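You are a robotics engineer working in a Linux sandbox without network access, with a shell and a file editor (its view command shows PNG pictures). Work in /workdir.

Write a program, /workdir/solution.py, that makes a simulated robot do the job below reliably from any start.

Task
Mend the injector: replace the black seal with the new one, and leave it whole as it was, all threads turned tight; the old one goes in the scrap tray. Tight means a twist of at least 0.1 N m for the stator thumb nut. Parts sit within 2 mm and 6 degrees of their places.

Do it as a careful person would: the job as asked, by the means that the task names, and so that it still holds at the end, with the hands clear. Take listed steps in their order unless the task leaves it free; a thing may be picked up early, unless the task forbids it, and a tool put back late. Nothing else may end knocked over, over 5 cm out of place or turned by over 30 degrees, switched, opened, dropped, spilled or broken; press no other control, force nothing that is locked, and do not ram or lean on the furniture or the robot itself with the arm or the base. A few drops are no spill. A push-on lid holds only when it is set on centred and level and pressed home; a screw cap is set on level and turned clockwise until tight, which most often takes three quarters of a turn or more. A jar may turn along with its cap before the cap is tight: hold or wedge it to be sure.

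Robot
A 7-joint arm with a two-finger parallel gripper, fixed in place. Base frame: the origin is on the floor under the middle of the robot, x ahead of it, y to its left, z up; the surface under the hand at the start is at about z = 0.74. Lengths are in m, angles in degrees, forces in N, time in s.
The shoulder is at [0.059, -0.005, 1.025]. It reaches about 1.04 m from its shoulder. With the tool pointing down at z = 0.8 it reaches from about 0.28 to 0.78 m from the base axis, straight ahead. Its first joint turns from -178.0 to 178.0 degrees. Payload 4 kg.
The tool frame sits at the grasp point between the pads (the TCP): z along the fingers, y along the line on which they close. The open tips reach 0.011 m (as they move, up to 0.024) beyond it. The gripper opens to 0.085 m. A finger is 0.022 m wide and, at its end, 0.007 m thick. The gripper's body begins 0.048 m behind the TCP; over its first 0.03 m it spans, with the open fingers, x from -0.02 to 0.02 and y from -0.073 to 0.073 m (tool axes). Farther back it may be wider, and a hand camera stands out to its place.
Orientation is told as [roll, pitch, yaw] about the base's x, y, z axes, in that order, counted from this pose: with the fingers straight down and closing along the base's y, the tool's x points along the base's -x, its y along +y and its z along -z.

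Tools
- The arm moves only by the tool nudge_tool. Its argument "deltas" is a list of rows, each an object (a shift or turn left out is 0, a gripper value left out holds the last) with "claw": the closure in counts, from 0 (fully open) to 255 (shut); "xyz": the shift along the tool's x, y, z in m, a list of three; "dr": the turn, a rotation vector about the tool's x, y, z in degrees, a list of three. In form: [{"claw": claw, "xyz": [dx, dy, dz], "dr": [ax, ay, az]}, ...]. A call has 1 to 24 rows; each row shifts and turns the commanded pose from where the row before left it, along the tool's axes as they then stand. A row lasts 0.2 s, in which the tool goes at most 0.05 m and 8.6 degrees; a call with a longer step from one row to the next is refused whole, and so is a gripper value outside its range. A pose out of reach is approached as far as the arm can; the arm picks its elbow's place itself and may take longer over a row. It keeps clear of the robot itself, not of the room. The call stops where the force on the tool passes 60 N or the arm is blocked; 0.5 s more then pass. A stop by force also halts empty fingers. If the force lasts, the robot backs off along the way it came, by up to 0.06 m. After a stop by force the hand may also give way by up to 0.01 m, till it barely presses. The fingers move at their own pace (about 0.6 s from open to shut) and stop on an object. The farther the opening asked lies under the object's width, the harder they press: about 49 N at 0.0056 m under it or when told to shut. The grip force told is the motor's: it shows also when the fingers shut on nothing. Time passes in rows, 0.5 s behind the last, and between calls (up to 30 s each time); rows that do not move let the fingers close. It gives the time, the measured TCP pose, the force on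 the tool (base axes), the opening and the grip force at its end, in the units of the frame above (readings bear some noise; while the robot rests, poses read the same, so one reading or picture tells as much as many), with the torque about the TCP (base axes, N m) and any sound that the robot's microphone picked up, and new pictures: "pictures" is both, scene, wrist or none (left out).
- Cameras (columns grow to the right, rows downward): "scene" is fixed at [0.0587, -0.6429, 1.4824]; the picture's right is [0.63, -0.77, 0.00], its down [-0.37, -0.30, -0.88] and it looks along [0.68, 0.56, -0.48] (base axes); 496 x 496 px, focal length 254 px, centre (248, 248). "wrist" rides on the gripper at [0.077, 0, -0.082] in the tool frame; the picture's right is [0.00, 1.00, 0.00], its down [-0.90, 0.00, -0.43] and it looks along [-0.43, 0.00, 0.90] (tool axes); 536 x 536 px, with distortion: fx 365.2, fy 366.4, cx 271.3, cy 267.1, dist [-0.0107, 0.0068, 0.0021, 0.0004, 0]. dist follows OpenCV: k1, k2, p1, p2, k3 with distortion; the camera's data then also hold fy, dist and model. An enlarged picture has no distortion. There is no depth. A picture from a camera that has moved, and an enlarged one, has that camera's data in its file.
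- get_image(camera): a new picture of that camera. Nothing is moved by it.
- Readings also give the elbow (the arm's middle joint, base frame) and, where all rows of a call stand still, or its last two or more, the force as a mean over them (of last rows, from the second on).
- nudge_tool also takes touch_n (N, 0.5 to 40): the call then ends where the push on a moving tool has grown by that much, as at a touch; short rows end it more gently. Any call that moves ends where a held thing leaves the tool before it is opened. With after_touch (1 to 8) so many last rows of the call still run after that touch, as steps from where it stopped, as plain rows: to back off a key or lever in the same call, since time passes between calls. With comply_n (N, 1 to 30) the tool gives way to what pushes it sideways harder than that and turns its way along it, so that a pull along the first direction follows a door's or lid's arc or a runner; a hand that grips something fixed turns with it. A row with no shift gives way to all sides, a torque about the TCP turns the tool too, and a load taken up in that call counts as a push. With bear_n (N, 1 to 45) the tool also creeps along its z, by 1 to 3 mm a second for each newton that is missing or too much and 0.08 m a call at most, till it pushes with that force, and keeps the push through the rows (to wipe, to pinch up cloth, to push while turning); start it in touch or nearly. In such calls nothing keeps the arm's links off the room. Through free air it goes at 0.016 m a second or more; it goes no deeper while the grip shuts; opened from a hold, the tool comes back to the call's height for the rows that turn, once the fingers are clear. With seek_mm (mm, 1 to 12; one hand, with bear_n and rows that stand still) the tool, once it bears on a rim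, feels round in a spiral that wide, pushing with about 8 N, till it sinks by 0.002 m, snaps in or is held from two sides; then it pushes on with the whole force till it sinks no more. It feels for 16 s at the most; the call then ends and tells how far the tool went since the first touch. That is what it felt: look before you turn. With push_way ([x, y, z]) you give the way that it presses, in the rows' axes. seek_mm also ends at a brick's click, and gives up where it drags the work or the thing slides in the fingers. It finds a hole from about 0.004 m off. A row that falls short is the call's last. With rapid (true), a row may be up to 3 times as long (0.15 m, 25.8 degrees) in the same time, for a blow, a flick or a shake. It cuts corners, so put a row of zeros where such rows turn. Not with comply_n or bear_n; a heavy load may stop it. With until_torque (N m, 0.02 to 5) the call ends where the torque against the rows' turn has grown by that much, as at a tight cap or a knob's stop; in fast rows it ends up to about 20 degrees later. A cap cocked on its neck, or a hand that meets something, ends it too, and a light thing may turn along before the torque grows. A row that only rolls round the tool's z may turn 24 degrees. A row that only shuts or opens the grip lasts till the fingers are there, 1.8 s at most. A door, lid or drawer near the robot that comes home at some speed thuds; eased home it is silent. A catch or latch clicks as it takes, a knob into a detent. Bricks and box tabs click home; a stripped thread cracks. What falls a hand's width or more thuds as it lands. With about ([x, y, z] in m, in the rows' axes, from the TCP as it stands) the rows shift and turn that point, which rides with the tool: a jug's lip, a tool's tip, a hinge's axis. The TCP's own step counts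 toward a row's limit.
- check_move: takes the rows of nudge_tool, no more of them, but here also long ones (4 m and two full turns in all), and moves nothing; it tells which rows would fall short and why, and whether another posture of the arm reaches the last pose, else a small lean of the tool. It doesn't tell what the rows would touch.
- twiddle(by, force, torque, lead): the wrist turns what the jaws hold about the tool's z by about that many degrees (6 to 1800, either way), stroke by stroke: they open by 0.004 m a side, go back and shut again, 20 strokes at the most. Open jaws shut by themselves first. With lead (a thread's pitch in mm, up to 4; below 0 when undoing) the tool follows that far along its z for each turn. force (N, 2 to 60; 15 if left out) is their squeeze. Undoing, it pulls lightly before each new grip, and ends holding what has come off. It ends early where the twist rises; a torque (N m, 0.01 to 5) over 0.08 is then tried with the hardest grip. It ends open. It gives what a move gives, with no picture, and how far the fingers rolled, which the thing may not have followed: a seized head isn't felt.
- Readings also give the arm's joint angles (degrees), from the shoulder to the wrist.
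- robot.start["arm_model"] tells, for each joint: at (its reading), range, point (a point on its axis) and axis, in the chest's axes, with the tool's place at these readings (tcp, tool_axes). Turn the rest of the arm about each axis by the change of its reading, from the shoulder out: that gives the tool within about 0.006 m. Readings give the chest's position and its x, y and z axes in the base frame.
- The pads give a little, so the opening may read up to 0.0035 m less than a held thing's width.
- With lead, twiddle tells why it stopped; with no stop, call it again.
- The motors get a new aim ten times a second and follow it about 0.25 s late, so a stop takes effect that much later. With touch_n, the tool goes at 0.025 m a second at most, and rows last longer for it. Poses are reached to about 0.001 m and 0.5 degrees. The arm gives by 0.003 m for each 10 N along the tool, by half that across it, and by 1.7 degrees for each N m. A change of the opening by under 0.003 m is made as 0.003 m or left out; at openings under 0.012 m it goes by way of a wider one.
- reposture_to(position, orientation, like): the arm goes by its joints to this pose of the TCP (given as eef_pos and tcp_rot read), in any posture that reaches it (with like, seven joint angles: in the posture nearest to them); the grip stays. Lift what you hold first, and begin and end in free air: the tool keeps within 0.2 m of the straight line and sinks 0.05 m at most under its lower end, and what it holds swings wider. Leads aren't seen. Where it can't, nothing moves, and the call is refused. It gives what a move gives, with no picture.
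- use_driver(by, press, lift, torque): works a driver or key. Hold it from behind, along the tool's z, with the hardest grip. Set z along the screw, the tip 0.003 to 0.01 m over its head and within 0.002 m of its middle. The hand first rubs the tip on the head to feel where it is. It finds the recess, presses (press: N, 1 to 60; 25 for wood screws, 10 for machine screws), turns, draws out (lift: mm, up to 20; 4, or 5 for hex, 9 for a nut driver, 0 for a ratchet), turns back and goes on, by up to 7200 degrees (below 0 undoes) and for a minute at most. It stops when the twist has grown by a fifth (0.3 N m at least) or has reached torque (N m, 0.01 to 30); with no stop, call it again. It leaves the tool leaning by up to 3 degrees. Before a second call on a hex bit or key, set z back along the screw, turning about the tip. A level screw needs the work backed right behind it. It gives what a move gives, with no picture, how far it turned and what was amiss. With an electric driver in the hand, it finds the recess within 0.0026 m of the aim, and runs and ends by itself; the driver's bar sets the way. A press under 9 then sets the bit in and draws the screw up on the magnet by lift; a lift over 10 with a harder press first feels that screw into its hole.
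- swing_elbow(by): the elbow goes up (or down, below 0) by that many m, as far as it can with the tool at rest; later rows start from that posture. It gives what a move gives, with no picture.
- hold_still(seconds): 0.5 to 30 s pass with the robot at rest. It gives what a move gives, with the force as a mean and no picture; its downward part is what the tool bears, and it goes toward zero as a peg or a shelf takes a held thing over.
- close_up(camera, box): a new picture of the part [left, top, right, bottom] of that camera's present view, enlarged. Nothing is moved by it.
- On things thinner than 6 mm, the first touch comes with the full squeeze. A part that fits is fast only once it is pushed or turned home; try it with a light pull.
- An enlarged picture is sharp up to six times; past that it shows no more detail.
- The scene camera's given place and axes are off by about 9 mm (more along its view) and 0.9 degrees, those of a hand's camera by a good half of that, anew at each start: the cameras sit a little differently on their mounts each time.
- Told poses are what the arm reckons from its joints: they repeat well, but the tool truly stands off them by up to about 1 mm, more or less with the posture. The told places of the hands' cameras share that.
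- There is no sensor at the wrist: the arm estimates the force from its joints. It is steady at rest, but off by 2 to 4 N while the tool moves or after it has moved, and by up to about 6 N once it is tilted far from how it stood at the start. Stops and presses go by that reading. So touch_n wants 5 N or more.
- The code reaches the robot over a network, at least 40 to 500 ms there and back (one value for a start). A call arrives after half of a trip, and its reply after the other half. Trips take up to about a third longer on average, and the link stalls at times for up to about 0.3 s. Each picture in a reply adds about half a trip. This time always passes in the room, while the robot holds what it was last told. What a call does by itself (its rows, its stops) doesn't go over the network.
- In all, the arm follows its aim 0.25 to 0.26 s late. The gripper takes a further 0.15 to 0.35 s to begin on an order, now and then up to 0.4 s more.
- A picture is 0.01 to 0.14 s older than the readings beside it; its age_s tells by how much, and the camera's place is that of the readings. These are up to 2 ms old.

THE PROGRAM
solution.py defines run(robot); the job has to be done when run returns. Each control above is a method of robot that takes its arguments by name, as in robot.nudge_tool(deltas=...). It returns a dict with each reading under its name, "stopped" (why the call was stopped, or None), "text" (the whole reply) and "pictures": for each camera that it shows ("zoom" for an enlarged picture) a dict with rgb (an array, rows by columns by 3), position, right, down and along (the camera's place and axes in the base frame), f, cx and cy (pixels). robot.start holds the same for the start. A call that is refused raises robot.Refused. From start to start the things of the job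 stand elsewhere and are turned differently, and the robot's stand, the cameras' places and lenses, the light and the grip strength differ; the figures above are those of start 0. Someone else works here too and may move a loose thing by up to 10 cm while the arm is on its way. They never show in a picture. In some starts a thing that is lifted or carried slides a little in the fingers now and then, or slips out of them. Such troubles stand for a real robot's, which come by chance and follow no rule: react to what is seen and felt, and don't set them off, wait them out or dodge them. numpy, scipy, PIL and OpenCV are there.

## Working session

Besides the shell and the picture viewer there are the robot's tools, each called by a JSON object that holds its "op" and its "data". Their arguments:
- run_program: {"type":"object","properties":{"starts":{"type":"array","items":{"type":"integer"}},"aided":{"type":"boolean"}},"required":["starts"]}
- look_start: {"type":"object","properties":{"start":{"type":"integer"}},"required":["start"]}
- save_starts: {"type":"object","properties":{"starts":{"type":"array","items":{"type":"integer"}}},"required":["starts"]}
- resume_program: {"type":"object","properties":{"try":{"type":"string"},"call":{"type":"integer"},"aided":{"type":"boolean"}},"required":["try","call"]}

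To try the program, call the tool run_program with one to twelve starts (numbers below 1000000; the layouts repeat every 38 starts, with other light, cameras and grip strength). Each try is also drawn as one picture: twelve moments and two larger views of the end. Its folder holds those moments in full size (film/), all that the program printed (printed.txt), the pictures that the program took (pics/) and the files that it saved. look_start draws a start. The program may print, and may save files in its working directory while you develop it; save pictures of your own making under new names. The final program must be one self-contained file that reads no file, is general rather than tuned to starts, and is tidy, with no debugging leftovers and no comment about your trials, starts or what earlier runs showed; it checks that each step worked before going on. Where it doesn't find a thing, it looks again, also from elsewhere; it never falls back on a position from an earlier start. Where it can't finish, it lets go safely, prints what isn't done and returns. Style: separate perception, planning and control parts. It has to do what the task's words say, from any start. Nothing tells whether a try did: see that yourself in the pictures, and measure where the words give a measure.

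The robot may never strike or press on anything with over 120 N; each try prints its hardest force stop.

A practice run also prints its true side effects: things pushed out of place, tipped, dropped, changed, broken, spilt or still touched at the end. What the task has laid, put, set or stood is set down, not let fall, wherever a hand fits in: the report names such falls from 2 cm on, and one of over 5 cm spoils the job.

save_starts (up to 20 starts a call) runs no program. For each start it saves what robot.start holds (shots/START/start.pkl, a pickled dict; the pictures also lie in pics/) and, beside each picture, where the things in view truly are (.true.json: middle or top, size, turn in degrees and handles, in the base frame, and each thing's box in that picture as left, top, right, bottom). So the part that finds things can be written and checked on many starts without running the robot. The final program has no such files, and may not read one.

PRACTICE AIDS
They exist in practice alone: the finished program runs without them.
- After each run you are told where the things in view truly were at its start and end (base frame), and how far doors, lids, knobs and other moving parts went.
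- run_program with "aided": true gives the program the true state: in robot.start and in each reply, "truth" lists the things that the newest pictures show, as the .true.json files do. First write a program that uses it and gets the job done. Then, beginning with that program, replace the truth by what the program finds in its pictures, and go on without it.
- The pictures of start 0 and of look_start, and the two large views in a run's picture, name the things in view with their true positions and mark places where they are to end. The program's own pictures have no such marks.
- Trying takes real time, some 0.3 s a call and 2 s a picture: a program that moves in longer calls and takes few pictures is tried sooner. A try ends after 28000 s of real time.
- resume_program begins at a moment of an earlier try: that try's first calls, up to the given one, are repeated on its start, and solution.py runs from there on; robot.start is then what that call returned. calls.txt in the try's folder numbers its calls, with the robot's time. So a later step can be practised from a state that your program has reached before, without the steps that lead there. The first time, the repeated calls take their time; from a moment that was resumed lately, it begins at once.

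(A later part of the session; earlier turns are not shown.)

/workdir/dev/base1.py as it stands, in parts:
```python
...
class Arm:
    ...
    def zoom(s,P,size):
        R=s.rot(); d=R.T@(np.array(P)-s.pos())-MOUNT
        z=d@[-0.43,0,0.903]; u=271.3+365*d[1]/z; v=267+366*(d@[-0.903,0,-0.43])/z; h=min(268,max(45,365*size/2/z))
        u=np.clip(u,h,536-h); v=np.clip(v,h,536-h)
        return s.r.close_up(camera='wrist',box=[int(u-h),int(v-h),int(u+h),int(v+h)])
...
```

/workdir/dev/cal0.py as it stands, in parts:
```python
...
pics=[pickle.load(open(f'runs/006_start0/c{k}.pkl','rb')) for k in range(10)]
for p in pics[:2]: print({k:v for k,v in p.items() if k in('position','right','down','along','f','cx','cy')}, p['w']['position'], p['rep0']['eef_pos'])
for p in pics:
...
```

```bash
cd /workdir; for r in $(ls -d runs/* | tail -4); do echo $r; grep -v "^\[{'name': '[vs][ac]" $r/printed.txt | cut -c1-250; done
```

```text
runs/008_start1
start 0.0 [0.2572, 0.3813, 1.0698] [0.1, 0.0, -0.1] F [0.0, 0.0, 0.0] T [0.0, 0.0, 0.0] gap 0.0851 0.1 j [60.4, 16.5, -2.9, 82.5, 0.8, 81.0, 116.6] None real 364.5
rp 7.2 [0.2423, 0.5053, 1.1004] [0.0, 24.9, -115.5] F [-1.6, -1.0, -1.1] T [0.16, -0.31, 0.0] gap 0.0851 0.0 j [70.3, 13.5, -1.9, 86.2, 4.4, 55.7, -9.3] None real 371.2
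dict_keys(['stopped', 'text', 'taken', 'truth', 'pictures'])
v2 9.6 [-0.1015, 0.551, 1.0991] [0.4, 24.8, -79.7] F [-0.6, 0.0, -0.2] T [-0.12, -0.15, 0.07] gap 0.0851 0.0 j [87.5, 21.5, -31.1, 78.5, 20.0, 59.6, -21.0] None real 376.9
v3 11.6 [0.1701, 0.5333, 1.0993] [-0.2, 25.0, -107.9] F [-0.6, -0.7, -1.3] T [0.22, -0.11, 0.06] gap 0.0851 0.1 j [63.5, 15.9, -22.2, 84.6, 12.7, 56.4, -16.3] None real 379.0
c 13.0 [0.179, 0.563, 0.9675] [-0.1, 0.2, -107.8] F [-0.1, 0.1, 0.5] T [0.13, 0.01, -0.11] gap 0.0851 0.1 j [68.3, 41.3, -20.1, 63.0, 13.3, 77.5, -14.3] None real 380.3
c 15.9 [0.2311, 0.5956, 0.907] [0.0, -0.1, -22.7] F [0.5, 0.4, 0.0] T [0.01, 0.0, -0.16] gap 0.0851 0.1 j [59.7, 53.6, -36.4, 55.9, 29.3, 78.3, 67.4] None real 384.3
c 18.8 [0.1876, 0.5913, 0.8877] [0.1, -0.1, -107.8] F [0.1, 0.1, -0.1] T [0.17, 0.07, -0.06] gap 0.0851 0.1 j [69.9, 49.1, -17.3, 62.4, 13.9, 70.4, -14.0] None real 388.0
c 21.7 [0.1549, 0.6198, 0.9073] [-0.2, -0.1, 167.3] F [-0.8, -0.7, -0.4] T [0.18, -0.08, -0.1] gap 0.0851 0.2 j [82.1, 49.8, 2.3, 54.8, -1.9, 75.2, -92.9] None real 392.3
s 26.4 [-0.1468, 0.4987, 0.9185] [0.4, 0.1, -73.8] F [-0.4, 1.1, 0.3] T [-0.09, 0.01, -0.1] gap 0.0851 0.1 j [98.1, 40.1, -26.6, 76.9, 18.6, 67.2, -20.2] None real 399.4
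s 28.2 [-0.1469, 0.4994, 0.8186] [0.1, 0.3, -74.0] F [0.1, 0.2, 0.0] T [-0.06, 0.09, -0.04] gap 0.0405 0.0 j [99.0, 47.2, -23.9, 83.8, 21.8, 53.4, -23.1] None real 401.2
touch 31.8 [-0.155, 0.5286, 0.7706] [0.0, 0.3, -74.0] F [0.2, -1.1, 4.4] T [0.09, 0.04, 0.0] gap 0.0405 0.1 j [100.3, 54.4, -22.2, 78.2, 23.2, 51.6, -22.5] None real 406.1
up 32.6 [-0.1551, 0.5282, 0.7714] [0.0, 0.2, -74.0] F [0.4, -0.2, 0.8] T [0.19, 0.08, -0.06] gap 0.0405 0.2 j [100.3, 54.2, -22.2, 78.2, 23.1, 51.8, -22.5] None real 408.0
grip 33.7 [-0.1552, 0.5285, 0.772] [0.0, 0.3, -74.0] F [-0.5, 0.3, 1.7] T [0.1, -0.04, -0.22] gap 0.0253 48.8 j [100.3, 54.2, -22.3, 78.2, 23.1, 51.8, -22.5] None real 409.7
lift 35.4 [-0.155, 0.528, 0.8124] [0.0, 0.3, -74.0] F [-0.8, 0.5, -0.7] T [-0.05, -0.19, 0.07] gap 0.0253 48.5 j [99.8, 50.8, -23.4, 76.9, 21.8, 56.4, -21.5] None real 413.8
[{'name': 'new seal', 'centre': [-0.155, 0.528, 0.8], 'size': [0.025, 0.025, 0.009], 'yaw': 12.0, 'tilt': 3, 'foot_top_z': [0.795, 0.805]}]
carry 37.3 [-0.0135, 0.5507, 0.8804] [0.1, 0.0, -33.7] F [-0.4, -0.2, -0.8] T [0.15, -0.1, 0.09] gap 0.0253 48.6 j [78.9, 46.8, -36.0, 76.1, 28.1, 65.8, 28.6] None real 418.1
[{'name': 'new seal', 'centre': [-0.013, 0.55, 0.868], 'size': [0.025, 0.025, 0.009], 'yaw': 52.0, 'tilt': 3, 'foot_top_z': [0.862, 0.873]}]
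carry 39.1 [-0.1554, 0.5283, 0.8113] [-0.1, 0.1, -73.8] F [0.4, -0.9, -0.4] T [0.22, 0.06, -0.12] gap 0.0253 48.4 j [99.9, 51.0, -23.2, 76.7, 21.5, 56.5, -21.0] None real 423.0
[{'name': 'new seal', 'centre': [-0.155, 0.527, 0.799], 'size': [0.025, 0.025, 0.009], 'yaw': 12.0, 'tilt': 3, 'foot_top_z': [0.794, 0.804]}]
touch 43.1 [-0.1548, 0.5282, 0.7722] [0.0, 0.1, -73.8] F [-0.9, -0.8, 1.1] T [0.05, -0.18, -0.03] gap 0.0253 48.7 j [100.5, 54.2, -21.9, 78.1, 22.6, 52.0, -21.9] stopped in row 17: the force on the tool changed by as much as was asked; the commanded 
open 44.3 [-0.1548, 0.5281, 0.7721] [0.0, 0.1, -73.8] F [-1.2, -0.4, 0.1] T [0.08, -0.19, -0.04] gap 0.0405 0.0 j [100.5, 54.2, -21.9, 78.1, 22.7, 52.0, -21.9] None real 433.1
runs/008_start14
start 0.0 [0.4807, -0.1587, 1.058] [0.0, 0.0, 0.0] F [0.0, 0.0, 0.0] T [0.0, 0.0, 0.0] gap 0.0851 0.1 j [9.4, 22.8, 45.8, 81.6, -16.2, 82.4, -143.7] None real 365.2
rp 8.3 [0.4426, -0.3441, 1.1003] [-0.3, 25.1, 141.7] F [-0.4, 0.4, 0.0] T [-0.09, -0.12, -0.16] gap 0.0851 0.0 j [-45.9, 10.3, -2.7, 90.3, -2.3, 54.5, 6.1] None real 372.7
dict_keys(['stopped', 'text', 'taken', 'truth', 'pictures'])
v2 11.7 [0.5569, -0.0181, 1.098] [0.3, 24.7, 178.7] F [1.1, 0.7, -0.2] T [-0.2, 0.06, -0.17] gap 0.0851 0.1 j [-22.0, 9.5, -23.5, 92.6, 5.9, 54.1, -4.1] None real 379.0
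v3 14.6 [0.4849, -0.2779, 1.1003] [0.0, 24.8, 150.7] F [0.6, -1.0, 0.0] T [0.07, 0.22, -0.09] gap 0.0851 0.0 j [-40.9, 9.8, -7.5, 91.1, -0.8, 54.5, 4.8] None real 382.0
c 16.7 [0.554, -0.3181, 0.9677] [0.4, -0.1, 150.4] F [0.9, 1.1, -1.0] T [-0.13, 0.1, -0.06] gap 0.0851 0.1 j [-35.8, 42.0, -6.6, 59.5, 4.9, 78.9, 0.3] None real 384.5
c 19.9 [0.5743, -0.376, 0.9075] [-0.1, -0.3, -124.5] F [1.6, 1.7, 0.5] T [-0.32, 0.24, -0.05] gap 0.0851 0.0 j [-44.5, 53.9, -23.0, 49.9, 19.0, 79.2, 82.3] None real 388.6
c 23.1 [0.5796, -0.3337, 0.8877] [0.1, -0.3, 150.1] F [1.1, 0.2, 0.3] T [-0.16, 0.12, -0.14] gap 0.0851 0.1 j [-35.2, 50.0, -5.7, 58.6, 4.7, 71.9, 0.2] None real 393.2
c 26.2 [0.6141, -0.3065, 0.9066] [0.0, 0.3, 65.6] F [0.5, 1.0, 0.5] T [-0.25, 0.04, -0.11] gap 0.0851 0.0 j [-23.4, 51.2, 14.1, 52.8, -10.9, 77.0, -79.6] None real 397.0
s 31.5 [0.4837, 0.0657, 0.9179] [0.1, -0.3, -172.0] F [0.2, 0.6, -0.6] T [-0.23, -0.04, -0.09] gap 0.0851 0.1 j [-4.3, 25.8, -18.4, 100.3, 9.6, 55.9, -9.9] None real 404.4
s 33.2 [0.4828, 0.0653, 0.818] [0.2, -0.4, -172.1] F [1.8, 2.2, -0.4] T [-0.34, 0.26, -0.12] gap 0.0403 0.1 j [-2.2, 35.3, -15.9, 107.3, 14.6, 39.8, -14.4] None real 406.6
touch 37.4 [0.5123, 0.0692, 0.7703] [0.2, -0.3, -172.1] F [0.8, -1.6, 0.5] T [0.17, 0.06, -0.06] gap 0.0403 0.1 j [-0.4, 43.0, -13.7, 103.1, 16.1, 36.2, -15.1] stopped in row 11: the force on the tool changed by as much as was asked; the commanded po
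up 38.2 [0.5131, 0.0688, 0.7727] [0.0, 0.1, -172.2] F [0.6, -0.2, -0.2] T [0.03, -0.04, -0.14] gap 0.0403 0.1 j [-0.7, 42.5, -13.8, 103.4, 16.0, 35.8, -14.9] None real 414.7
grip 39.4 [0.5137, 0.0693, 0.7732] [0.0, 0.1, -172.2] F [0.5, 0.1, 1.0] T [-0.14, 0.04, 0.01] gap 0.0249 41.9 j [-0.6, 42.6, -13.8, 103.2, 16.0, 36.0, -14.9] None real 416.5
lift 41.4 [0.5127, 0.0695, 0.8135] [0.0, 0.1, -172.2] F [1.5, 0.1, -1.7] T [-0.1, 0.15, -0.06] gap 0.0249 41.6 j [-1.7, 38.2, -15.4, 102.0, 14.3, 41.7, -13.5] None real 420.9
[{'name': 'new seal', 'centre': [0.515, 0.07, 0.8], 'size': [0.025, 0.025, 0.009], 'yaw': -80.0, 'tilt': 1, 'foot_top_z': [0.795, 0.805]}]
carry 43.2 [0.5456, -0.0714, 0.8799] [0.0, 0.0, -132.5] F [0.7, 1.7, 0.1] T [-0.2, 0.17, -0.13] gap 0.0249 42.1 j [-26.1, 37.6, -28.5, 90.9, 20.4, 56.7, 38.9] None real 425.2
[{'name': 'new seal', 'centre': [0.548, -0.069, 0.866], 'size': [0.025, 0.025, 0.009], 'yaw': -40.0, 'tilt': 1, 'foot_top_z': [0.862, 0.871]}]
carry 45.0 [0.513, 0.0688, 0.8127] [-0.1, -0.2, -172.6] F [-0.7, 0.3, 0.0] T [-0.03, -0.15, -0.11] gap 0.0249 41.2 j [-1.2, 38.3, -14.5, 101.7, 13.3, 41.9, -12.9] None real 429.4
[{'name': 'new seal', 'centre': [0.515, 0.07, 0.8], 'size': [0.025, 0.025, 0.009], 'yaw': -80.0, 'tilt': 2, 'foot_top_z': [0.795, 0.804]}]
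touch 49.0 [0.5131, 0.0693, 0.7732] [-0.2, -0.2, -172.5] F [1.7, -0.1, 0.4] T [-0.06, 0.2, -0.14] gap 0.0249 41.8 j [-0.8, 42.7, -14.0, 103.1, 15.8, 36.3, -14.9] stopped in row 16: the force on the tool changed by as much as was asked; the commanded 
open 50.2 [0.5132, 0.0692, 0.7732] [-0.2, -0.2, -172.5] F [2.0, 0.0, -0.2] T [-0.07, 0.19, -0.13] gap 0.0403 0.0 j [-0.8, 42.7, -14.0, 103.1, 15.8, 36.3, -14.9] None real 439.6
runs/008_start36
start 0.0 [0.2624, 0.3778, 1.0767] [0.0, 0.0, 0.1] F [0.0, 0.0, 0.0] T [0.0, 0.0, 0.0] gap 0.0851 0.1 j [59.9, 16.3, -2.4, 81.6, 0.7, 82.2, 117.8] None real 364.5
rp 7.0 [0.5465, 0.1223, 1.0996] [0.0, 24.9, -167.5] F [-1.1, -1.3, -1.0] T [0.24, -0.24, -0.03] gap 0.0851 0.1 j [7.1, 8.9, -8.8, 92.3, 3.2, 54.1, -4.3] None real 370.9
dict_keys(['stopped', 'text', 'taken', 'truth', 'pictures'])
v2 10.5 [0.3704, 0.4189, 1.1007] [0.3, 25.1, -131.0] F [-0.8, -1.3, 0.6] T [0.18, -0.11, -0.18] gap 0.0851 0.1 j [31.9, 13.4, -29.5, 88.4, 13.7, 55.8, -15.8] None real 377.2
v3 13.5 [0.5236, 0.1979, 1.1002] [0.1, 25.0, -159.1] F [-0.3, 0.3, 1.1] T [-0.12, 0.01, -0.12] gap 0.0851 0.1 j [10.1, 9.7, -16.4, 91.6, 6.0, 54.3, -7.3] None real 380.0
c 15.3 [0.6636, 0.2501, 0.9693] [0.0, 0.0, -159.2] F [0.7, -1.7, 0.0] T [0.3, 0.06, -0.08] gap 0.0851 0.1 j [19.1, 54.4, -12.2, 35.0, 9.9, 91.3, -5.3] None real 382.3
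c 19.3 [0.7213, 0.228, 0.9088] [0.1, 0.0, -74.1] F [0.4, -1.4, 0.5] T [0.12, 0.02, -0.09] gap 0.0851 0.1 j [16.0, 67.5, -21.4, 18.5, 19.8, 95.1, 83.2] None real 386.8
c 22.4 [0.691, 0.2606, 0.8886] [0.1, 0.0, -159.2] F [0.2, -1.6, 0.8] T [0.37, -0.21, -0.14] gap 0.0851 0.1 j [19.7, 61.9, -10.7, 33.4, 9.5, 85.1, -4.8] None real 391.3
c 25.6 [0.6919, 0.3031, 0.9083] [-0.3, 0.1, 115.4] F [2.1, 0.8, 0.2] T [-0.21, 0.24, -0.17] gap 0.0851 0.1 j [25.7, 66.5, 1.4, 18.8, -1.2, 94.4, -89.9] None real 395.5
s 31.9 [0.3943, 0.4013, 0.9186] [0.3, 0.1, -134.2] F [0.1, -1.1, 0.9] T [0.21, -0.01, -0.13] gap 0.0851 0.1 j [23.5, 44.9, -50.7, 80.5, 35.6, 71.1, -31.6] None real 404.3
s 33.3 [0.3944, 0.4015, 0.8186] [0.0, 0.1, -134.4] F [1.3, 0.0, 0.5] T [0.0, 0.14, -0.07] gap 0.0396 0.1 j [24.8, 52.1, -46.1, 87.2, 41.6, 58.8, -36.4] None real 406.1
touch 37.4 [0.416, 0.4234, 0.77] [0.0, 0.2, -134.4] F [1.1, 0.0, 2.1] T [0.06, 0.09, -0.06] gap 0.0396 0.2 j [27.3, 58.9, -43.6, 81.9, 44.8, 57.1, -36.1] None real 411.6
up 38.3 [0.4158, 0.423, 0.772] [0.0, 0.2, -134.4] F [0.9, -1.3, 0.2] T [0.29, 0.3, -0.17] gap 0.0396 0.1 j [27.2, 58.7, -43.7, 81.9, 44.6, 57.3, -36.0] None real 413.8
grip 39.6 [0.4159, 0.4231, 0.7721] [0.0, 0.2, -134.4] F [1.1, -1.2, 0.3] T [0.26, 0.31, -0.19] gap 0.0248 40.9 j [27.2, 58.7, -43.7, 81.9, 44.6, 57.3, -36.0] None real 415.5
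lift 41.7 [0.4158, 0.4228, 0.8127] [0.0, 0.2, -134.4] F [0.0, -1.5, -1.0] T [0.32, -0.12, -0.2] gap 0.0248 40.6 j [26.6, 55.2, -45.3, 80.6, 41.8, 61.4, -34.0] None real 420.3
[{'name': 'new seal', 'centre': [0.416, 0.423, 0.801], 'size': [0.025, 0.025, 0.009], 'yaw': -48.0, 'tilt': 0, 'foot_top_z': [0.796, 0.805]}]
carry 43.7 [0.474, 0.2783, 0.8803] [-0.1, 0.1, -94.5] F [1.8, -0.6, 0.8] T [-0.04, 0.33, -0.05] gap 0.0248 40.9 j [1.2, 50.3, -60.9, 88.6, 45.9, 68.9, 15.1] None real 424.7
[{'name': 'new seal', 'centre': [0.474, 0.278, 0.868], 'size': [0.025, 0.025, 0.009], 'yaw': -8.0, 'tilt': 0, 'foot_top_z': [0.864, 0.873]}]
carry 45.7 [0.416, 0.4225, 0.811] [0.3, 0.0, -134.5] F [0.9, -1.6, 1.5] T [0.28, 0.06, -0.06] gap 0.0245 40.7 j [26.9, 55.5, -45.2, 80.5, 42.1, 61.6, -34.4] None real 429.2
[{'name': 'new seal', 'centre': [0.416, 0.422, 0.8], 'size': [0.025, 0.025, 0.009], 'yaw': -52.0, 'tilt': 0, 'foot_top_z': [0.796, 0.805]}]
touch 50.0 [0.4163, 0.4227, 0.7715] [0.2, 0.1, -134.3] F [0.7, -1.1, 2.3] T [0.06, 0.03, 0.05] gap 0.0245 40.9 j [27.8, 58.4, -42.7, 81.8, 43.8, 57.0, -35.5] stopped in row 17: the force on the tool changed by as much as was asked; the commanded pose
open 51.3 [0.4163, 0.4227, 0.7715] [0.2, 0.1, -134.3] F [0.7, -0.7, 1.4] T [0.08, 0.0, 0.05] gap 0.0403 0.0 j [27.8, 58.4, -42.7, 81.9, 43.8, 57.0, -35.5] None real 440.8
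runs/008_start7
start 0.0 [0.2664, 0.4183, 1.05] [0.0, 0.0, 0.0] F [0.0, 0.0, 0.0] T [0.0, 0.0, 0.0] gap 0.0853 0.0 j [66.1, 21.8, 3.8, 78.4, -1.4, 79.8, 117.7] None real 362.6
rp 7.2 [0.5181, 0.2131, 1.0999] [-0.1, 25.0, -157.6] F [-1.6, -0.6, 0.4] T [0.09, -0.03, -0.18] gap 0.0853 0.1 j [27.1, 9.0, 1.8, 92.0, 1.1, 54.1, -3.4] None real 369.6
dict_keys(['stopped', 'text', 'taken', 'truth', 'pictures'])
v2 11.2 [0.2939, 0.477, 1.0998] [0.0, 25.0, -121.8] F [-1.2, -0.7, 0.5] T [0.02, 0.0, -0.17] gap 0.0853 0.1 j [52.5, 13.5, -16.9, 87.0, 9.8, 55.6, -13.7] None real 376.6
v3 14.5 [0.4819, 0.2841, 1.0998] [-0.1, 25.1, -149.8] F [-2.3, -0.7, 1.5] T [0.09, -0.03, -0.25] gap 0.0853 0.1 j [31.2, 9.6, -4.6, 91.4, 3.6, 54.1, -6.8] None real 379.9
c 17.2 [0.5637, 0.3307, 0.9685] [-0.1, 0.1, -149.8] F [-0.4, -0.2, 1.3] T [-0.01, 0.02, 0.02] gap 0.0853 0.0 j [31.5, 44.1, -3.7, 55.1, 2.4, 80.9, -4.3] None real 382.6
c 20.9 [0.6245, 0.3191, 0.9074] [0.0, 0.0, -64.7] F [-1.1, -0.5, 0.9] T [0.0, -0.06, 0.0] gap 0.0853 0.0 j [22.4, 55.3, -20.4, 46.2, 16.9, 80.6, 78.1] None real 386.9
c 25.3 [0.5895, 0.3466, 0.8873] [0.0, -0.1, -149.9] F [-0.3, -2.4, 1.0] T [0.41, -0.05, 0.03] gap 0.0853 0.1 j [31.9, 52.1, -3.0, 54.0, 2.5, 74.0, -4.3] None real 392.6
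c 28.9 [0.5838, 0.3889, 0.9075] [0.0, 0.0, 125.2] F [-0.8, -1.4, 1.5] T [0.3, -0.12, -0.03] gap 0.0853 0.0 j [41.5, 54.6, 14.7, 45.5, -12.0, 81.1, -85.8] None real 396.9
s 35.4 [0.344, 0.4706, 0.9177] [0.2, 0.1, -126.2] F [-0.1, -1.1, 1.4] T [0.04, -0.01, 0.05] gap 0.0853 0.1 j [53.2, 39.2, -10.5, 75.0, 7.4, 66.5, -10.5] None real 406.7
s 37.6 [0.3437, 0.4716, 0.8177] [0.0, 0.0, -126.2] F [-0.3, -0.9, 1.3] T [0.12, -0.01, 0.03] gap 0.0404 0.1 j [53.5, 46.3, -9.5, 81.6, 8.7, 52.8, -11.6] None real 409.1
touch 42.1 [0.3616, 0.4955, 0.7699] [0.0, 0.0, -126.2] F [-1.7, -1.8, 5.1] T [0.13, -0.01, 0.04] gap 0.0404 0.2 j [53.9, 53.6, -8.9, 75.9, 9.2, 51.2, -11.2] None real 415.0
up 43.2 [0.3614, 0.4951, 0.7708] [0.0, 0.0, -126.2] F [-1.0, -0.6, 0.9] T [0.12, -0.12, -0.01] gap 0.0404 0.1 j [53.9, 53.5, -8.9, 75.9, 9.2, 51.3, -11.2] None real 417.6
grip 44.7 [0.3619, 0.4955, 0.7717] [0.0, 0.1, -126.2] F [-1.0, -1.6, 3.2] T [0.19, -0.08, 0.0] gap 0.0248 35.9 j [53.9, 53.4, -8.9, 75.8, 9.2, 51.4, -11.2] None real 419.7
lift 47.3 [0.3621, 0.495, 0.8108] [0.0, 0.1, -126.2] F [-0.8, -0.4, 0.6] T [0.06, -0.14, 0.01] gap 0.0248 36.3 j [53.6, 50.1, -9.4, 74.6, 8.7, 55.9, -10.8] None real 425.5
[{'name': 'new seal', 'centre': [0.362, 0.495, 0.799], 'size': [0.025, 0.025, 0.009], 'yaw': -44.0, 'tilt': 2, 'foot_top_z': [0.794, 0.804]}]
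carry 49.8 [0.4285, 0.3451, 0.8789] [0.0, -0.1, -86.1] F [-1.0, 0.1, 1.1] T [0.04, 0.07, 0.02] gap 0.0248 36.5 j [29.5, 38.0, -22.2, 88.1, 16.1, 57.1, 37.6] None real 431.3
[{'name': 'new seal', 'centre': [0.428, 0.345, 0.867], 'size': [0.025, 0.025, 0.009], 'yaw': -4.0, 'tilt': 2, 'foot_top_z': [0.862, 0.872]}]
carry 52.2 [0.3617, 0.4948, 0.8101] [0.2, -0.3, -126.3] F [-1.1, -0.8, 0.2] T [0.1, -0.15, 0.0] gap 0.0248 35.6 j [53.8, 50.4, -9.3, 74.2, 8.9, 56.5, -11.1] None real 437.1
[{'name': 'new seal', 'centre': [0.361, 0.495, 0.799], 'size': [0.025, 0.025, 0.009], 'yaw': -44.0, 'tilt': 2, 'foot_top_z': [0.794, 0.804]}]
touch 57.1 [0.3623, 0.4953, 0.7715] [0.1, -0.2, -126.1] F [-0.6, -1.8, 2.4] T [0.17, -0.04, 0.1] gap 0.0248 36.0 j [53.8, 53.6, -9.0, 75.5, 9.3, 51.9, -11.1] stopped in row 16: the force on the tool changed by as much as was asked; the commanded pose
open 58.6 [0.3623, 0.4953, 0.7715] [0.1, -0.2, -126.1] F [-0.4, -1.2, 1.5] T [0.15, -0.04, 0.07] gap 0.0404 0.0 j [53.9, 53.6, -9.0, 75.5, 9.3, 51.9, -11.1] None real 449.1
```

```bash
cd /workdir; ls runs/008_start1/pics | grep png | tr '\n' ' '; python3 - <<'E'
import glob,cv2,numpy as np
rows=[]
for s in (1,7,14,36):
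    fs=sorted(glob.glob(f'runs/008_start{s}/pics/*.png'))[2:]
    ims=[cv2.resize(cv2.imread(f),(330,330),interpolation=cv2.INTER_AREA) for f in fs]
    rows.append(np.hstack([ims[i] for i in (0,1,2,3,7,9)]))
cv2.imwrite('dev/a.png',np.vstack(rows))
E
```

```text
000_scene.png 000_wrist.png 003_wrist.png 004_wrist.png 008_zoom.png 010_zoom.png 013_zoom.png 015_zoom.png 017_wrist.png 020_zoom.png 026_zoom.png 028_zoom.png 031_zoom.png 033_zoom.png 
```

View /workdir/dev/a.png

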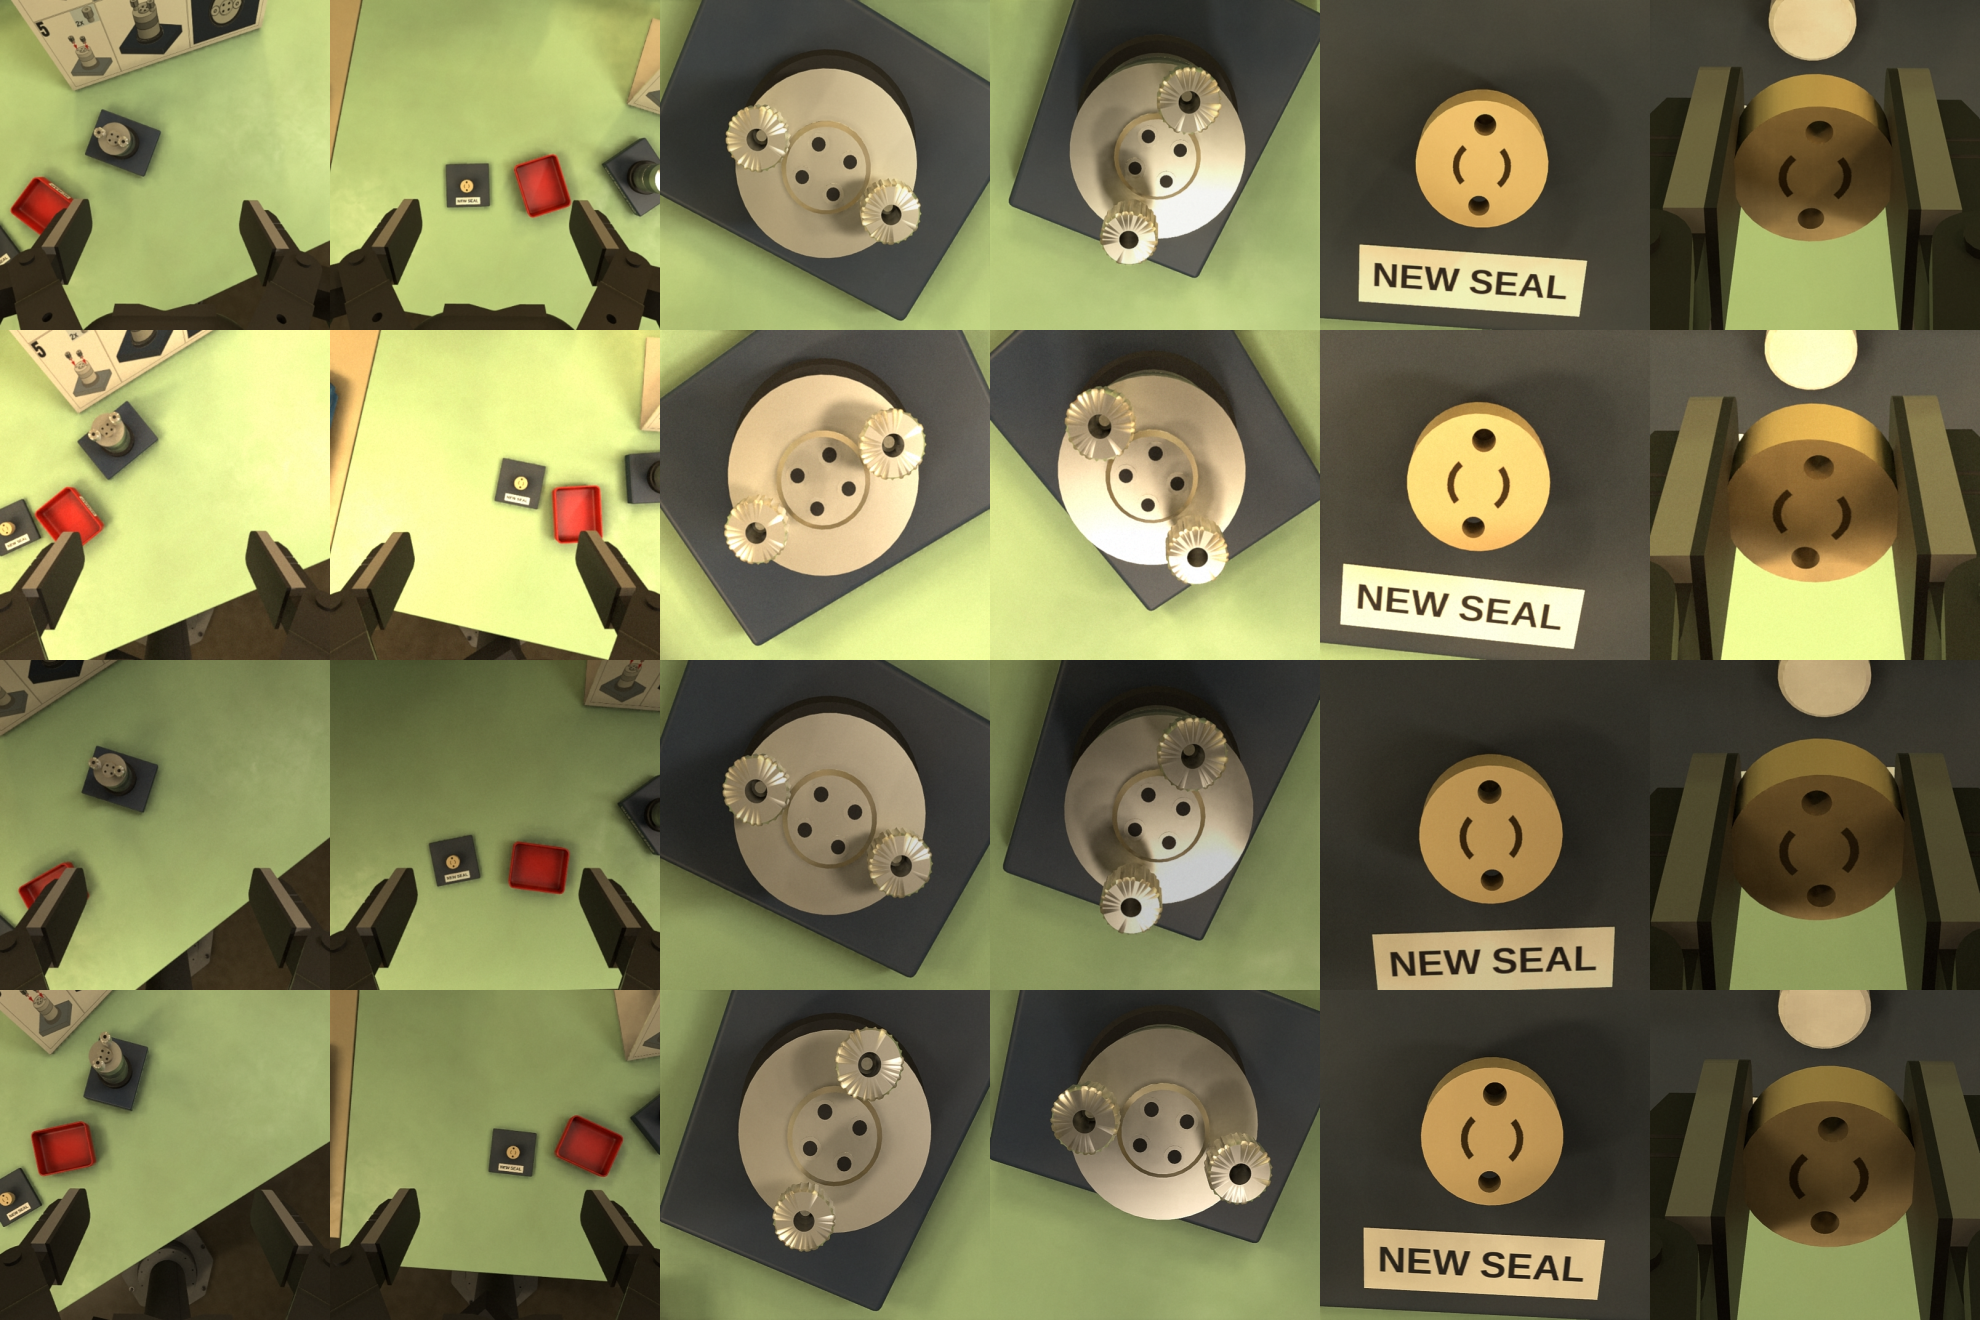

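```bash
mkdir -p /workdir/src; cd /workdir; cat > src/a_geometry.py <<'E'
"""Replaces the rotor seal of an injector valve and puts the valve together again.

Parts of this file: geometry, perception, planning, control, and the job itself.
Lengths are in m, angles in degrees, poses are 4 x 4 matrices in the base frame.
"""
from collections import namedtuple

import cv2
import numpy as np
from scipy import ndimage
from scipy.optimize import least_squares
from scipy.spatial.transform import Rotation

# ======================================================================================
# Geometry
# ======================================================================================

MM = 0.001
UP = np.array([0.0, 0.0, 1.0])
BENCH_Z = 0.74
TOOL_DOWN = np.diag([-1.0, 1.0, -1.0])
CAMERA_MOUNT = np.array([0.077, 0.0, -0.082])
FULL_GAP = 0.085


class Trouble(Exception):
    """A step did not work out."""


def wrap(angle, period=360.0):
    return (angle + period / 2) % period - period / 2


def azimuth(vector):
    return np.degrees(np.arctan2(vector[1], vector[0]))


def heading(angle):
    return np.array([np.cos(np.radians(angle)), np.sin(np.radians(angle)), 0.0])


def turn(rotation_vector):
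    return Rotation.from_rotvec(rotation_vector, degrees=True).as_matrix()


def frame(position=(0, 0, 0), axes=np.eye(3)):
    pose = np.eye(4)
    pose[:3, :3], pose[:3, 3] = axes, position
    return pose


def upright(position, yaw=0.0):
    return frame(position, turn([0, 0, yaw]))


def tool_pose(position, yaw, pitch=0.0, roll=0.0):
    lean = Rotation.from_euler("xyz", [roll, pitch, yaw], degrees=True)
    return frame(position, lean.as_matrix() @ TOOL_DOWN)


def tool_angles(pose):
    return Rotation.from_matrix(pose[:3, :3] @ TOOL_DOWN).as_euler("xyz", degrees=True)


def shifted(pose, shift):
    return frame(pose[:3, 3] + shift, pose[:3, :3])


def place(pose, points):
    return np.asarray(points, float) @ pose[:3, :3].T + pose[:3, 3]


def origin(pose):
    return pose[:3, 3].copy()


def yaw_of(pose):
    return azimuth(pose[:3, 0])


def tilt_of(pose):
    return np.degrees(np.arccos(np.clip(pose[2, 2], -1, 1)))


def apart(a, b):
    """Level distance of two points."""
    return float(np.hypot(a[0] - b[0], a[1] - b[1]))


def at_height(point, z):
    return np.array([point[0], point[1], z])


inverse = np.linalg.inv
E
cat > src/b_vision.py <<'E'


# ======================================================================================
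# Perception: pictures, maps and edges
# ======================================================================================

class View:
    """A picture with the pose and lens of its camera."""

    def __init__(self, picture, correction=np.eye(4), bias=np.zeros(3)):
        axes = np.column_stack([picture["right"], picture["down"], picture["along"]])
        self.told = frame(np.asarray(picture["position"]) - bias,
                          Rotation.from_matrix(axes).as_matrix())
        self.pose = self.told @ correction
        self.rgb = np.asarray(picture["rgb"], np.float32)
        self.focal = np.array([picture["f"], picture.get("fy", picture["f"])])
        self.centre = np.array([picture["cx"], picture["cy"]]) - 0.5
        self.dist = picture.get("dist")

    def project(self, points, pose=None):
        pose = self.pose if pose is None else pose
        local = (np.asarray(points, float) - pose[:3, 3]) @ pose[:3, :3]
        flat = np.clip(local[..., :2] / np.maximum(local[..., 2:], 1e-4), -3, 3)
        if self.dist is not None:
            k1, k2, p1, p2 = self.dist[:4]
            x, y = flat[..., 0], flat[..., 1]
            r2 = x * x + y * y
            gain = 1 + k1 * r2 + k2 * r2 * r2
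            flat = np.stack([x * gain + 2 * p1 * x * y + p2 * (r2 + 2 * x * x),
                             y * gain + 2 * p2 * x * y + p1 * (r2 + 2 * y * y)], -1)
        return flat * self.focal + self.centre

    def pixel_size(self, point):
        return (point - origin(self.pose)) @ self.pose[:3, 2] / self.focal[0]

    def shows(self, pixels, margin=1):
        height, width = self.rgb.shape[:2]
        return ((pixels >= margin) & (pixels < np.array([width, height]) - 1 - margin)).all(-1)

    def sample(self, pixels, blur=0.0):
        image = cv2.GaussianBlur(self.rgb, (0, 0), blur) if blur > 0.3 else self.rgb
        return cv2.remap(image, pixels.astype(np.float32), None, cv2.INTER_LINEAR,
                         borderMode=cv2.BORDER_REPLICATE)


class Grid:
    """A square of cells in the x-y plane of a pose; rows run along y, columns along x."""

    def __init__(self, pose, half, cell):
        self.pose, self.cell, self.count = pose, cell, int(round(half / cell))
        steps = np.arange(-self.count, self.count + 1) * cell
        x, y = np.meshgrid(steps, steps)
        self.local = np.stack([x, y, np.zeros_like(x)], -1)

    def points(self, height=0.0):
        return place(self.pose, self.local + height * UP)

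    def point(self, index):
        return place(self.pose, self.local[tuple(index)])

    def paint(self, view, height=0.0):
        """The picture laid onto the plane, and which cells it covers."""
        pixels = view.project(self.points(height))
        blur = 0.4 * self.cell / abs(view.pixel_size(origin(self.pose)))
        return view.sample(pixels, min(blur, 4.0)), view.shows(pixels)


def peak(score):
    return np.unravel_index(np.argmax(score), score.shape)


def correlate(image, kernel):
    return cv2.filter2D(image.astype(np.float32), -1, kernel.astype(np.float32),
                        borderType=cv2.BORDER_CONSTANT)


# A circular edge of a part: its middle and radius in the part's frame; "dark" where it is
# darker inside; "near" where only the side that faces the camera can be seen.
Edge = namedtuple("Edge", "middle radius dark near", defaults=(False, False))


def circle_scores(image, covered, radius, dark):
    """For each cell, how well a circle of that many cells around it lies on edges (0 to 1)."""
    smooth = np.log(cv2.GaussianBlur(image, (0, 0), 1.1) + 12.0)
    gx = cv2.Sobel(smooth, cv2.CV_32F, 1, 0) / 8 * covered[..., None]
    gy = cv2.Sobel(smooth, cv2.CV_32F, 0, 1) / 8 * covered[..., None]
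    span = np.arange(-int(radius + 3), int(radius + 3) + 1)
    x, y = np.meshgrid(span, span)
    band = np.exp(-0.5 * ((np.hypot(x, y) - radius) / 0.7) ** 2)
    band /= band.sum()
    angle = np.arctan2(y, x)
    if dark:
        gx, gy = gx.mean(-1), gy.mean(-1)
        norm = np.hypot(gx, gy) + 0.04
        return correlate(gx / norm, band * np.cos(angle)) + correlate(gy / norm, band * np.sin(angle))
    norm = (gx * gx + gy * gy).mean(-1) + 0.015 ** 2
    return (correlate((gx * gx - gy * gy).mean(-1) / norm, band * np.cos(2 * angle))
            + correlate((2 * gx * gy).mean(-1) / norm, band * np.sin(2 * angle)))


def search_edges(view, edges, guess, spread, yaws, cell):
    """The pose in the guess's plane, within spread, at which the edges match best; its score."""
    edges = [edge for edge in edges if not edge.near]
    extent = max(np.hypot(*edge.middle[:2]) + edge.radius for edge in edges)
    grid = Grid(guess, spread + extent + 4 * cell, cell)
    maps = {}
    for edge in edges:
        key = (edge.middle[2], edge.radius, edge.dark)
        if key not in maps:
            maps[key] = circle_scores(*grid.paint(view, edge.middle[2]), edge.radius / cell, edge.dark)
    allowed = np.linalg.norm(grid.local, axis=-1) <= spread + cell
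    best_score, best_pose = -np.inf, guess
    for yaw in yaws:
        total = 0.0
        for edge in edges:
            dx, dy, _ = turn([0, 0, yaw]) @ edge.middle / cell
            scores = maps[edge.middle[2], edge.radius, edge.dark]
            total = total + cv2.warpAffine(scores, np.float32([[1, 0, -dx], [0, 1, -dy]]), scores.shape)
        total = np.where(allowed, total / len(edges), -1.0)
        index = peak(total)
        if total[index] > best_score:
            best_score, best_pose = float(total[index]), guess @ upright(grid.local[index], yaw)
    return best_pose, best_score


def edge_points(view, edges, pose):
    """Points along the edges in the part's frame: place, outward way, and number of their edge."""
    eye = place(inverse(pose), origin(view.pose))
    points, outward, owner = [], [], []
    for number, edge in enumerate(edges):
        count = int(np.clip(edge.radius / MM * 6, 28, 120))
        ways = np.array([heading(angle) for angle in np.arange(count) * 360 / count])
        rim = edge.middle + edge.radius * ways
        sight = (eye - rim) / np.linalg.norm(eye - rim, axis=1, keepdims=True)
        keep = (sight * ways).sum(1) > 0.1 if edge.near else np.ones(count, bool)
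        points.append(rim[keep])
        outward.append(ways[keep])
        owner.append(np.full(keep.sum(), number))
    return np.vstack(points), np.vstack(outward), np.concatenate(owner)


def trace_edges(view, pose, points, outward, dark, reach):
    """Finds the edge across each point, within reach: its pixel, its normal and its weight."""
    pixels = view.project(place(pose, points))
    along = view.project(place(pose, points + 1e-4 * np.cross(UP, outward))) - pixels
    normals = along[:, ::-1] * [1, -1] / np.maximum(np.linalg.norm(along, axis=1, keepdims=True), 1e-9)
    away = view.project(place(pose, points + 1e-4 * outward)) - pixels
    normals *= np.where((normals * away).sum(1) < 0, -1, 1)[:, None]
    width = max(2.5, reach / view.pixel_size(origin(pose)))
    offsets = np.arange(-np.ceil(width) - 2, np.ceil(width) + 2.1, 0.5)
    profiles = view.sample(pixels[:, None] + offsets[:, None] * normals[:, None], 1.0)
    slope = np.gradient(profiles, 0.5, axis=1)
    strength = np.where(dark[:, None], np.maximum(slope.mean(-1), 0), np.sqrt((slope ** 2).mean(-1)))
    contrast = strength / (profiles.mean(-1) + 25)
    inner = strength[:, 1:-1]
    crest = (inner >= strength[:, :-2]) & (inner > strength[:, 2:]) & (np.abs(offsets[1:-1]) <= width)
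    merit = np.tanh(contrast[:, 1:-1] / 0.06) * crest * np.exp(-0.7 * (offsets[1:-1] / width) ** 2)
    rows, best = np.arange(len(points)), merit.argmax(1) + 1
    before, at, after = (strength[rows, best + k] for k in (-1, 0, 1))
    exact = offsets[best] + 0.25 * np.clip((after - before) / (2 * at - before - after + 1e-6), -1, 1)
    weights = np.clip((contrast[rows, best] - 0.008) / 0.025, 0, 1) * (merit.max(1) > 0)
    return pixels + exact[:, None] * normals, normals, weights * view.shows(pixels, 3)


Fit = namedtuple("Fit", "pose support")
SLIDING = np.array([10 * MM, 10 * MM, 0.0, 0.0, 0.0, 20.0])
STANDING = np.array([10 * MM, 10 * MM, 3 * MM, 0.0, 0.0, 20.0])
FLOATING = np.array([10 * MM, 10 * MM, 10 * MM, 10.0, 10.0, 20.0])


def fit_edges(view, edges, guess, freedom, reach=0.8 * MM):
    """Refines a pose until the part's edges lie on those of the picture.

    freedom tells how far the pose may be off along and about its own axes. The support is
    the share of each edge that was found where the fitted pose puts it.
    """
    def posed(values):
        step = np.zeros(6)
        step[freedom > 0] = values * freedom[freedom > 0]
        return guess @ frame(step[:3], turn(step[3:]))

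    values = np.zeros((freedom > 0).sum())
    size = view.pixel_size(origin(guess))
    for width in reach * np.array([1.0, 1.0, 0.6, 0.4, 0.3]):
        points, outward, owner = edge_points(view, edges, posed(values))
        dark = np.array([edge.dark for edge in edges])[owner]
        found, normals, weights = trace_edges(view, posed(values), points, outward, dark, width)

        def misses(trial):
            return ((view.project(place(posed(trial), points)) - found) * normals).sum(1)

        scale = max(0.5, 0.25 * width / size)
        for _ in range(5):
            miss = misses(values)
            slopes = np.column_stack([(misses(values + 1e-4 * unit) - miss) / 1e-4
                                      for unit in np.eye(len(values))])
            trust = weights / (1 + (miss / scale) ** 2) ** 2 / 4
            values = values - np.linalg.solve(slopes.T @ (trust[:, None] * slopes) + np.eye(len(values)),
                                              slopes.T @ (trust * miss) + values)
    good = weights * (np.abs(misses(values)) < max(1.2, 0.12 * MM / size))
    support = np.array([good[owner == n].sum() / max(1, (owner == n).sum()) for n in range(len(edges))])
    return Fit(posed(values), support)


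def hole_pixels(view, edges, pose):
    """The pixel of the middle of each hole that is plain to see, by the number of its edge."""
    pixels = {}
    for number, edge in enumerate(edges):
        if edge.dark:
            alone = [edge._replace(middle=np.zeros(3))]
            fit = fit_edges(view, alone, pose @ frame(edge.middle), SLIDING * [1, 1, 0, 0, 0, 0])
            if fit.support[0] > 0.6:
                pixels[number] = view.project(origin(fit.pose))
    return pixels
E
cat > dev/common.py <<'E'
import sys,glob,json,pickle,os
src=''.join(open(f).read() for f in sorted(glob.glob('/workdir/src/[a-y]_*.py')))
exec(compile(src,'src','exec'))
np.set_printoptions(precision=3,suppress=True,linewidth=200)
def load(f):
    p=json.load(open(f[:-4]+'.json')); p={k:(np.array(v) if isinstance(v,list) else v) for k,v in p.items()}
    p['rgb']=cv2.imread(f)[...,::-1]; return p
def draw(view,edges,pose,im=None,col=(255,0,0),k=1):
    im=cv2.resize(view.rgb.astype(np.uint8),None,fx=k,fy=k) if im is None else im
    pts,_,_=edge_points(view,edges,pose)
    for u in view.project(place(pose,pts)):
        cv2.circle(im,tuple(np.round(((u+0.5)*k-0.5)*16).astype(int).tolist()),14,col,-1,cv2.LINE_AA,4)
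    return im
def mont(ims,cols,out='/workdir/dev/a.png',size=400,labels=None):
    ims=[cv2.resize(np.clip(i,0,255).astype(np.uint8),(size,size),interpolation=cv2.INTER_AREA) for i in ims]
    if labels:
        for i,l in zip(ims,labels): cv2.putText(i,str(l),(3,14),0,0.45,(255,255,0),1)
    while len(ims)%cols: ims.append(np.zeros_like(ims[0]))
    cv2.imwrite(out,np.vstack([np.hstack(ims[i:i+cols]) for i in range(0,len(ims),cols)])[...,::-1])
def true0(s):
    th={}
    for c in ('scene','wrist'):
        for t in json.load(open(f'/workdir/shots/{s%38}/pics/000_{c}.true.json'))['things']: th[t['name']]=t
    return th
E
cat > dev/t1.py <<'E'
exec(open('/workdir/dev/common.py').read())
import time
def v(*a): return np.array(a)*MM
PORTS=[Edge(v(x,y,18),1.8*MM,True) for x in(-5.3,5.3) for y in(-5.3,5.3)]
BORES=[Edge(v(x,0,37),2.65*MM,True) for x in(-21,21)]
E=PORTS+BORES+[Edge(v(0,0,15),27.5*MM)]
ims=[]
for s in (1,7,14,36):
    T=true0(s)['stator head']; guess=upright([*T['centre'][:2],0.82])
    fs=sorted(glob.glob(f'runs/008_start{s}/pics/*zoom.png'))[:4]; obs=[]
    for f in fs:
        view=View(load(f)); t=time.time()
        r=[search_edges(view,E,shifted(guess,dz*UP),0.02,np.arange(0,180,3),0.3*MM) for dz in (-0.008,0,0.008)]
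        p,sc=max(r,key=lambda x:x[1]); fit=fit_edges(view,E,p,FLOATING)
        hp=hole_pixels(view,E,fit.pose); obs.append((view,fit.pose,hp))
        print(s,np.round([x[1] for x in r],2),origin(fit.pose)*1000,round(yaw_of(fit.pose),2),round(tilt_of(fit.pose),2),fit.support,len(hp),round(time.time()-t,2))
        ims.append(draw(view,E,fit.pose))
    y0=yaw_of(obs[0][1])
    def res(x):
        corr=frame(x[:3]*MM,turn(x[3:6])); P=upright([x[6]*MM,x[7]*MM,0.82],x[8]); r=[]
        for view,pose,hp in obs:
            flip=abs(wrap(yaw_of(pose)-y0))>90
            for n,px in hp.items():
                m=E[n].middle*([-1,-1,1] if flip else 1)
                m=m*[x[9],x[9],1] if n<4 else m*[x[10],1,1]+[0,0,x[11]*MM]
                r.append(view.project(place(P,m),view.told@corr)-px)
        return np.r_[np.ravel(r),x[:3]/5,x[3:6]/0.5]
    r=least_squares(res,np.r_[np.zeros(6),guess[:2,3]/MM,y0,1,1,0],loss='soft_l1'); print('  cal',r.x,'rms',np.sqrt(np.mean(r.fun**2)),T['centre'],T['yaw'])
mont(ims[:8],4)
E
python3 dev/t1.py
```

```text
1 [0.78 0.58 0.5 ] [194.015 608.69  808.31 ] 134.48 0.47 [0.5   0.464 0.393 0.536 0.571 0.536 0.871] 0 2.17
1 [0.82 0.57 0.36] [197.878 611.317 809.073] 134.34 1.03 [0.536 0.571 0.464 0.5   0.643 0.536 0.874] 1 1.75
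1 [0.75 0.52 0.38] [193.925 609.452 809.103] 134.64 0.78 [0.5   0.571 0.5   0.536 0.571 0.536 0.807] 1 1.74
1 [0.79 0.57 0.38] [191.269 613.483 808.868] 134.17 1.15 [0.536 0.5   0.5   0.536 0.5   0.643 0.85 ] 0 1.99
  cal [  0.807  -0.24   -0.114   0.007   0.019   0.002 191.66  617.037 134.462   1.      1.222  -4.104] rms 0.055304500114062856 [0.194, 0.611, 0.827] -46.0
7 [0.69 0.8  0.65] [609.367 357.589 818.828] 152.14 0.25 [0.536 0.5   0.393 0.5   0.536 0.571 0.821] 0 2.03
7 [0.63 0.81 0.56] [605.25  356.492 818.617] 151.1 0.52 [0.536 0.643 0.5   0.5   0.643 0.5   0.87 ] 1 2.06
7 [0.52 0.79 0.53] [609.591 357.115 818.938] 151.87 0.38 [0.536 0.571 0.5   0.5   0.607 0.679 0.796] 1 2.2
7 [0.59 0.8  0.57] [610.66  353.194 818.794] 151.08 0.56 [0.5   0.5   0.536 0.464 0.526 0.607 0.862] 1 2.15
  cal [  2.118   0.74    0.35   -0.02    0.048   0.004 607.898 354.603 154.148 -28.007   1.012  -5.871] rms 0.1346125323012038 [0.607, 0.356, 0.827] -29.0
14 [0.64 0.81 0.68] [ 598.231 -343.739  820.358] 33.59 0.34 [0.429 0.464 0.464 0.429 0.571 0.536 0.865] 0 1.97
14 [0.57 0.82 0.61] [ 599.104 -343.593  820.222] 33.58 0.45 [0.5   0.429 0.536 0.464 0.643 0.464 0.828] 1 2.08
14 [0.51 0.81 0.55] [ 598.578 -344.086  820.368] 33.59 0.29 [0.464 0.5   0.5   0.464 0.536 0.5   0.806] 0 2.02
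14 [0.54 0.8  0.62] [ 597.939 -343.169  820.381] 33.67 0.53 [0.429 0.464 0.5   0.464 0.429 0.571 0.826] 0 1.94
  cal [   0.       0.       0.      -0.       0.       0.     598.892 -343.836   33.517    1.       0.987   -0.025] rms 9.627179048079563e-08 [0.599, -0.344, 0.827] -146.0
36 [0.73 0.82 0.63] [714.109 264.72  817.499] 177.24 0.92 [0.357 0.393 0.429 0.464 0.536 0.5   0.843] 0 1.78
36 [0.67 0.82 0.55] [711.391 269.893 817.63 ] 177.21 0.76 [0.393 0.536 0.429 0.464 0.571 0.482 0.86 ] 1 1.74
36 [0.62 0.82 0.52] [714.471 265.315 817.54 ] 176.96 0.61 [0.5   0.464 0.464 0.464 0.464 0.571 0.844] 0 1.63
36 [0.65 0.8  0.56] [709.701 261.871 817.518] 177.32 0.71 [0.464 0.5   0.464 0.429 0.486 0.536 0.808] 0 1.76
  cal [ -0.      0.      0.     -0.     -0.      0.    710.129 270.194 178.463   1.      1.037  -0.739] rms 9.125649665348362e-08 [0.71, 0.267, 0.827] -2.0
```

```bash
cd /workdir; cat >> dev/common.py <<'E'
def v(*a): return np.array(a,float)*MM
def radii(view,edges,pose,reach=0.6*MM):
    """per edge: least-squares offset of radius and centre (mm) in its own plane"""
    pts,out,own=edge_points(view,edges,pose); dark=np.array([e.dark for e in edges])[own]
    found,n,w=trace_edges(view,pose,pts,out,dark,reach); res=[]
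    for k,e in enumerate(edges):
        m=(own==k)&(w>0.5)
        if m.sum()<8: res.append([np.nan]*4); continue
        f=lambda x:((view.project(place(pose,pts[m]+out[m]*x[0]*MM+v(x[1],x[2],0)))-found[m])*n[m]).sum(1)
        r=least_squares(f,[0,0,0],loss='cauchy',f_scale=0.4); res.append([e.radius/MM+r.x[0],e.middle[0]/MM+r.x[1],e.middle[1]/MM+r.x[2],np.median(abs(r.fun))])
    return np.array(res)
E
sed -i 's/^        ims.append(draw.*/&; print(radii(view,E,fit.pose).T[[0,3]]) if f==fs[2] else 0/' dev/t1.py; python3 dev/t1.py | grep -A1 '^\[\['
```

```text
[[ 2.015  2.021  2.021  2.023  2.808  2.839 27.5  ]
 [ 0.083  0.07   0.08   0.069  0.096  0.119  0.118]]
--
[[ 2.012  1.999  2.002  2.012  2.807  2.789 27.503]
 [ 0.077  0.053  0.069  0.037  0.088  0.08   0.148]]
--
[[ 2.03   2.016  2.019  2.02   2.817  2.827 27.498]
 [ 0.064  0.082  0.053  0.08   0.075  0.08   0.101]]
--
[[ 2.042  2.039  2.031  2.035  2.838  2.813 27.506]
 [ 0.056  0.056  0.082  0.077  0.075  0.074  0.162]]
```

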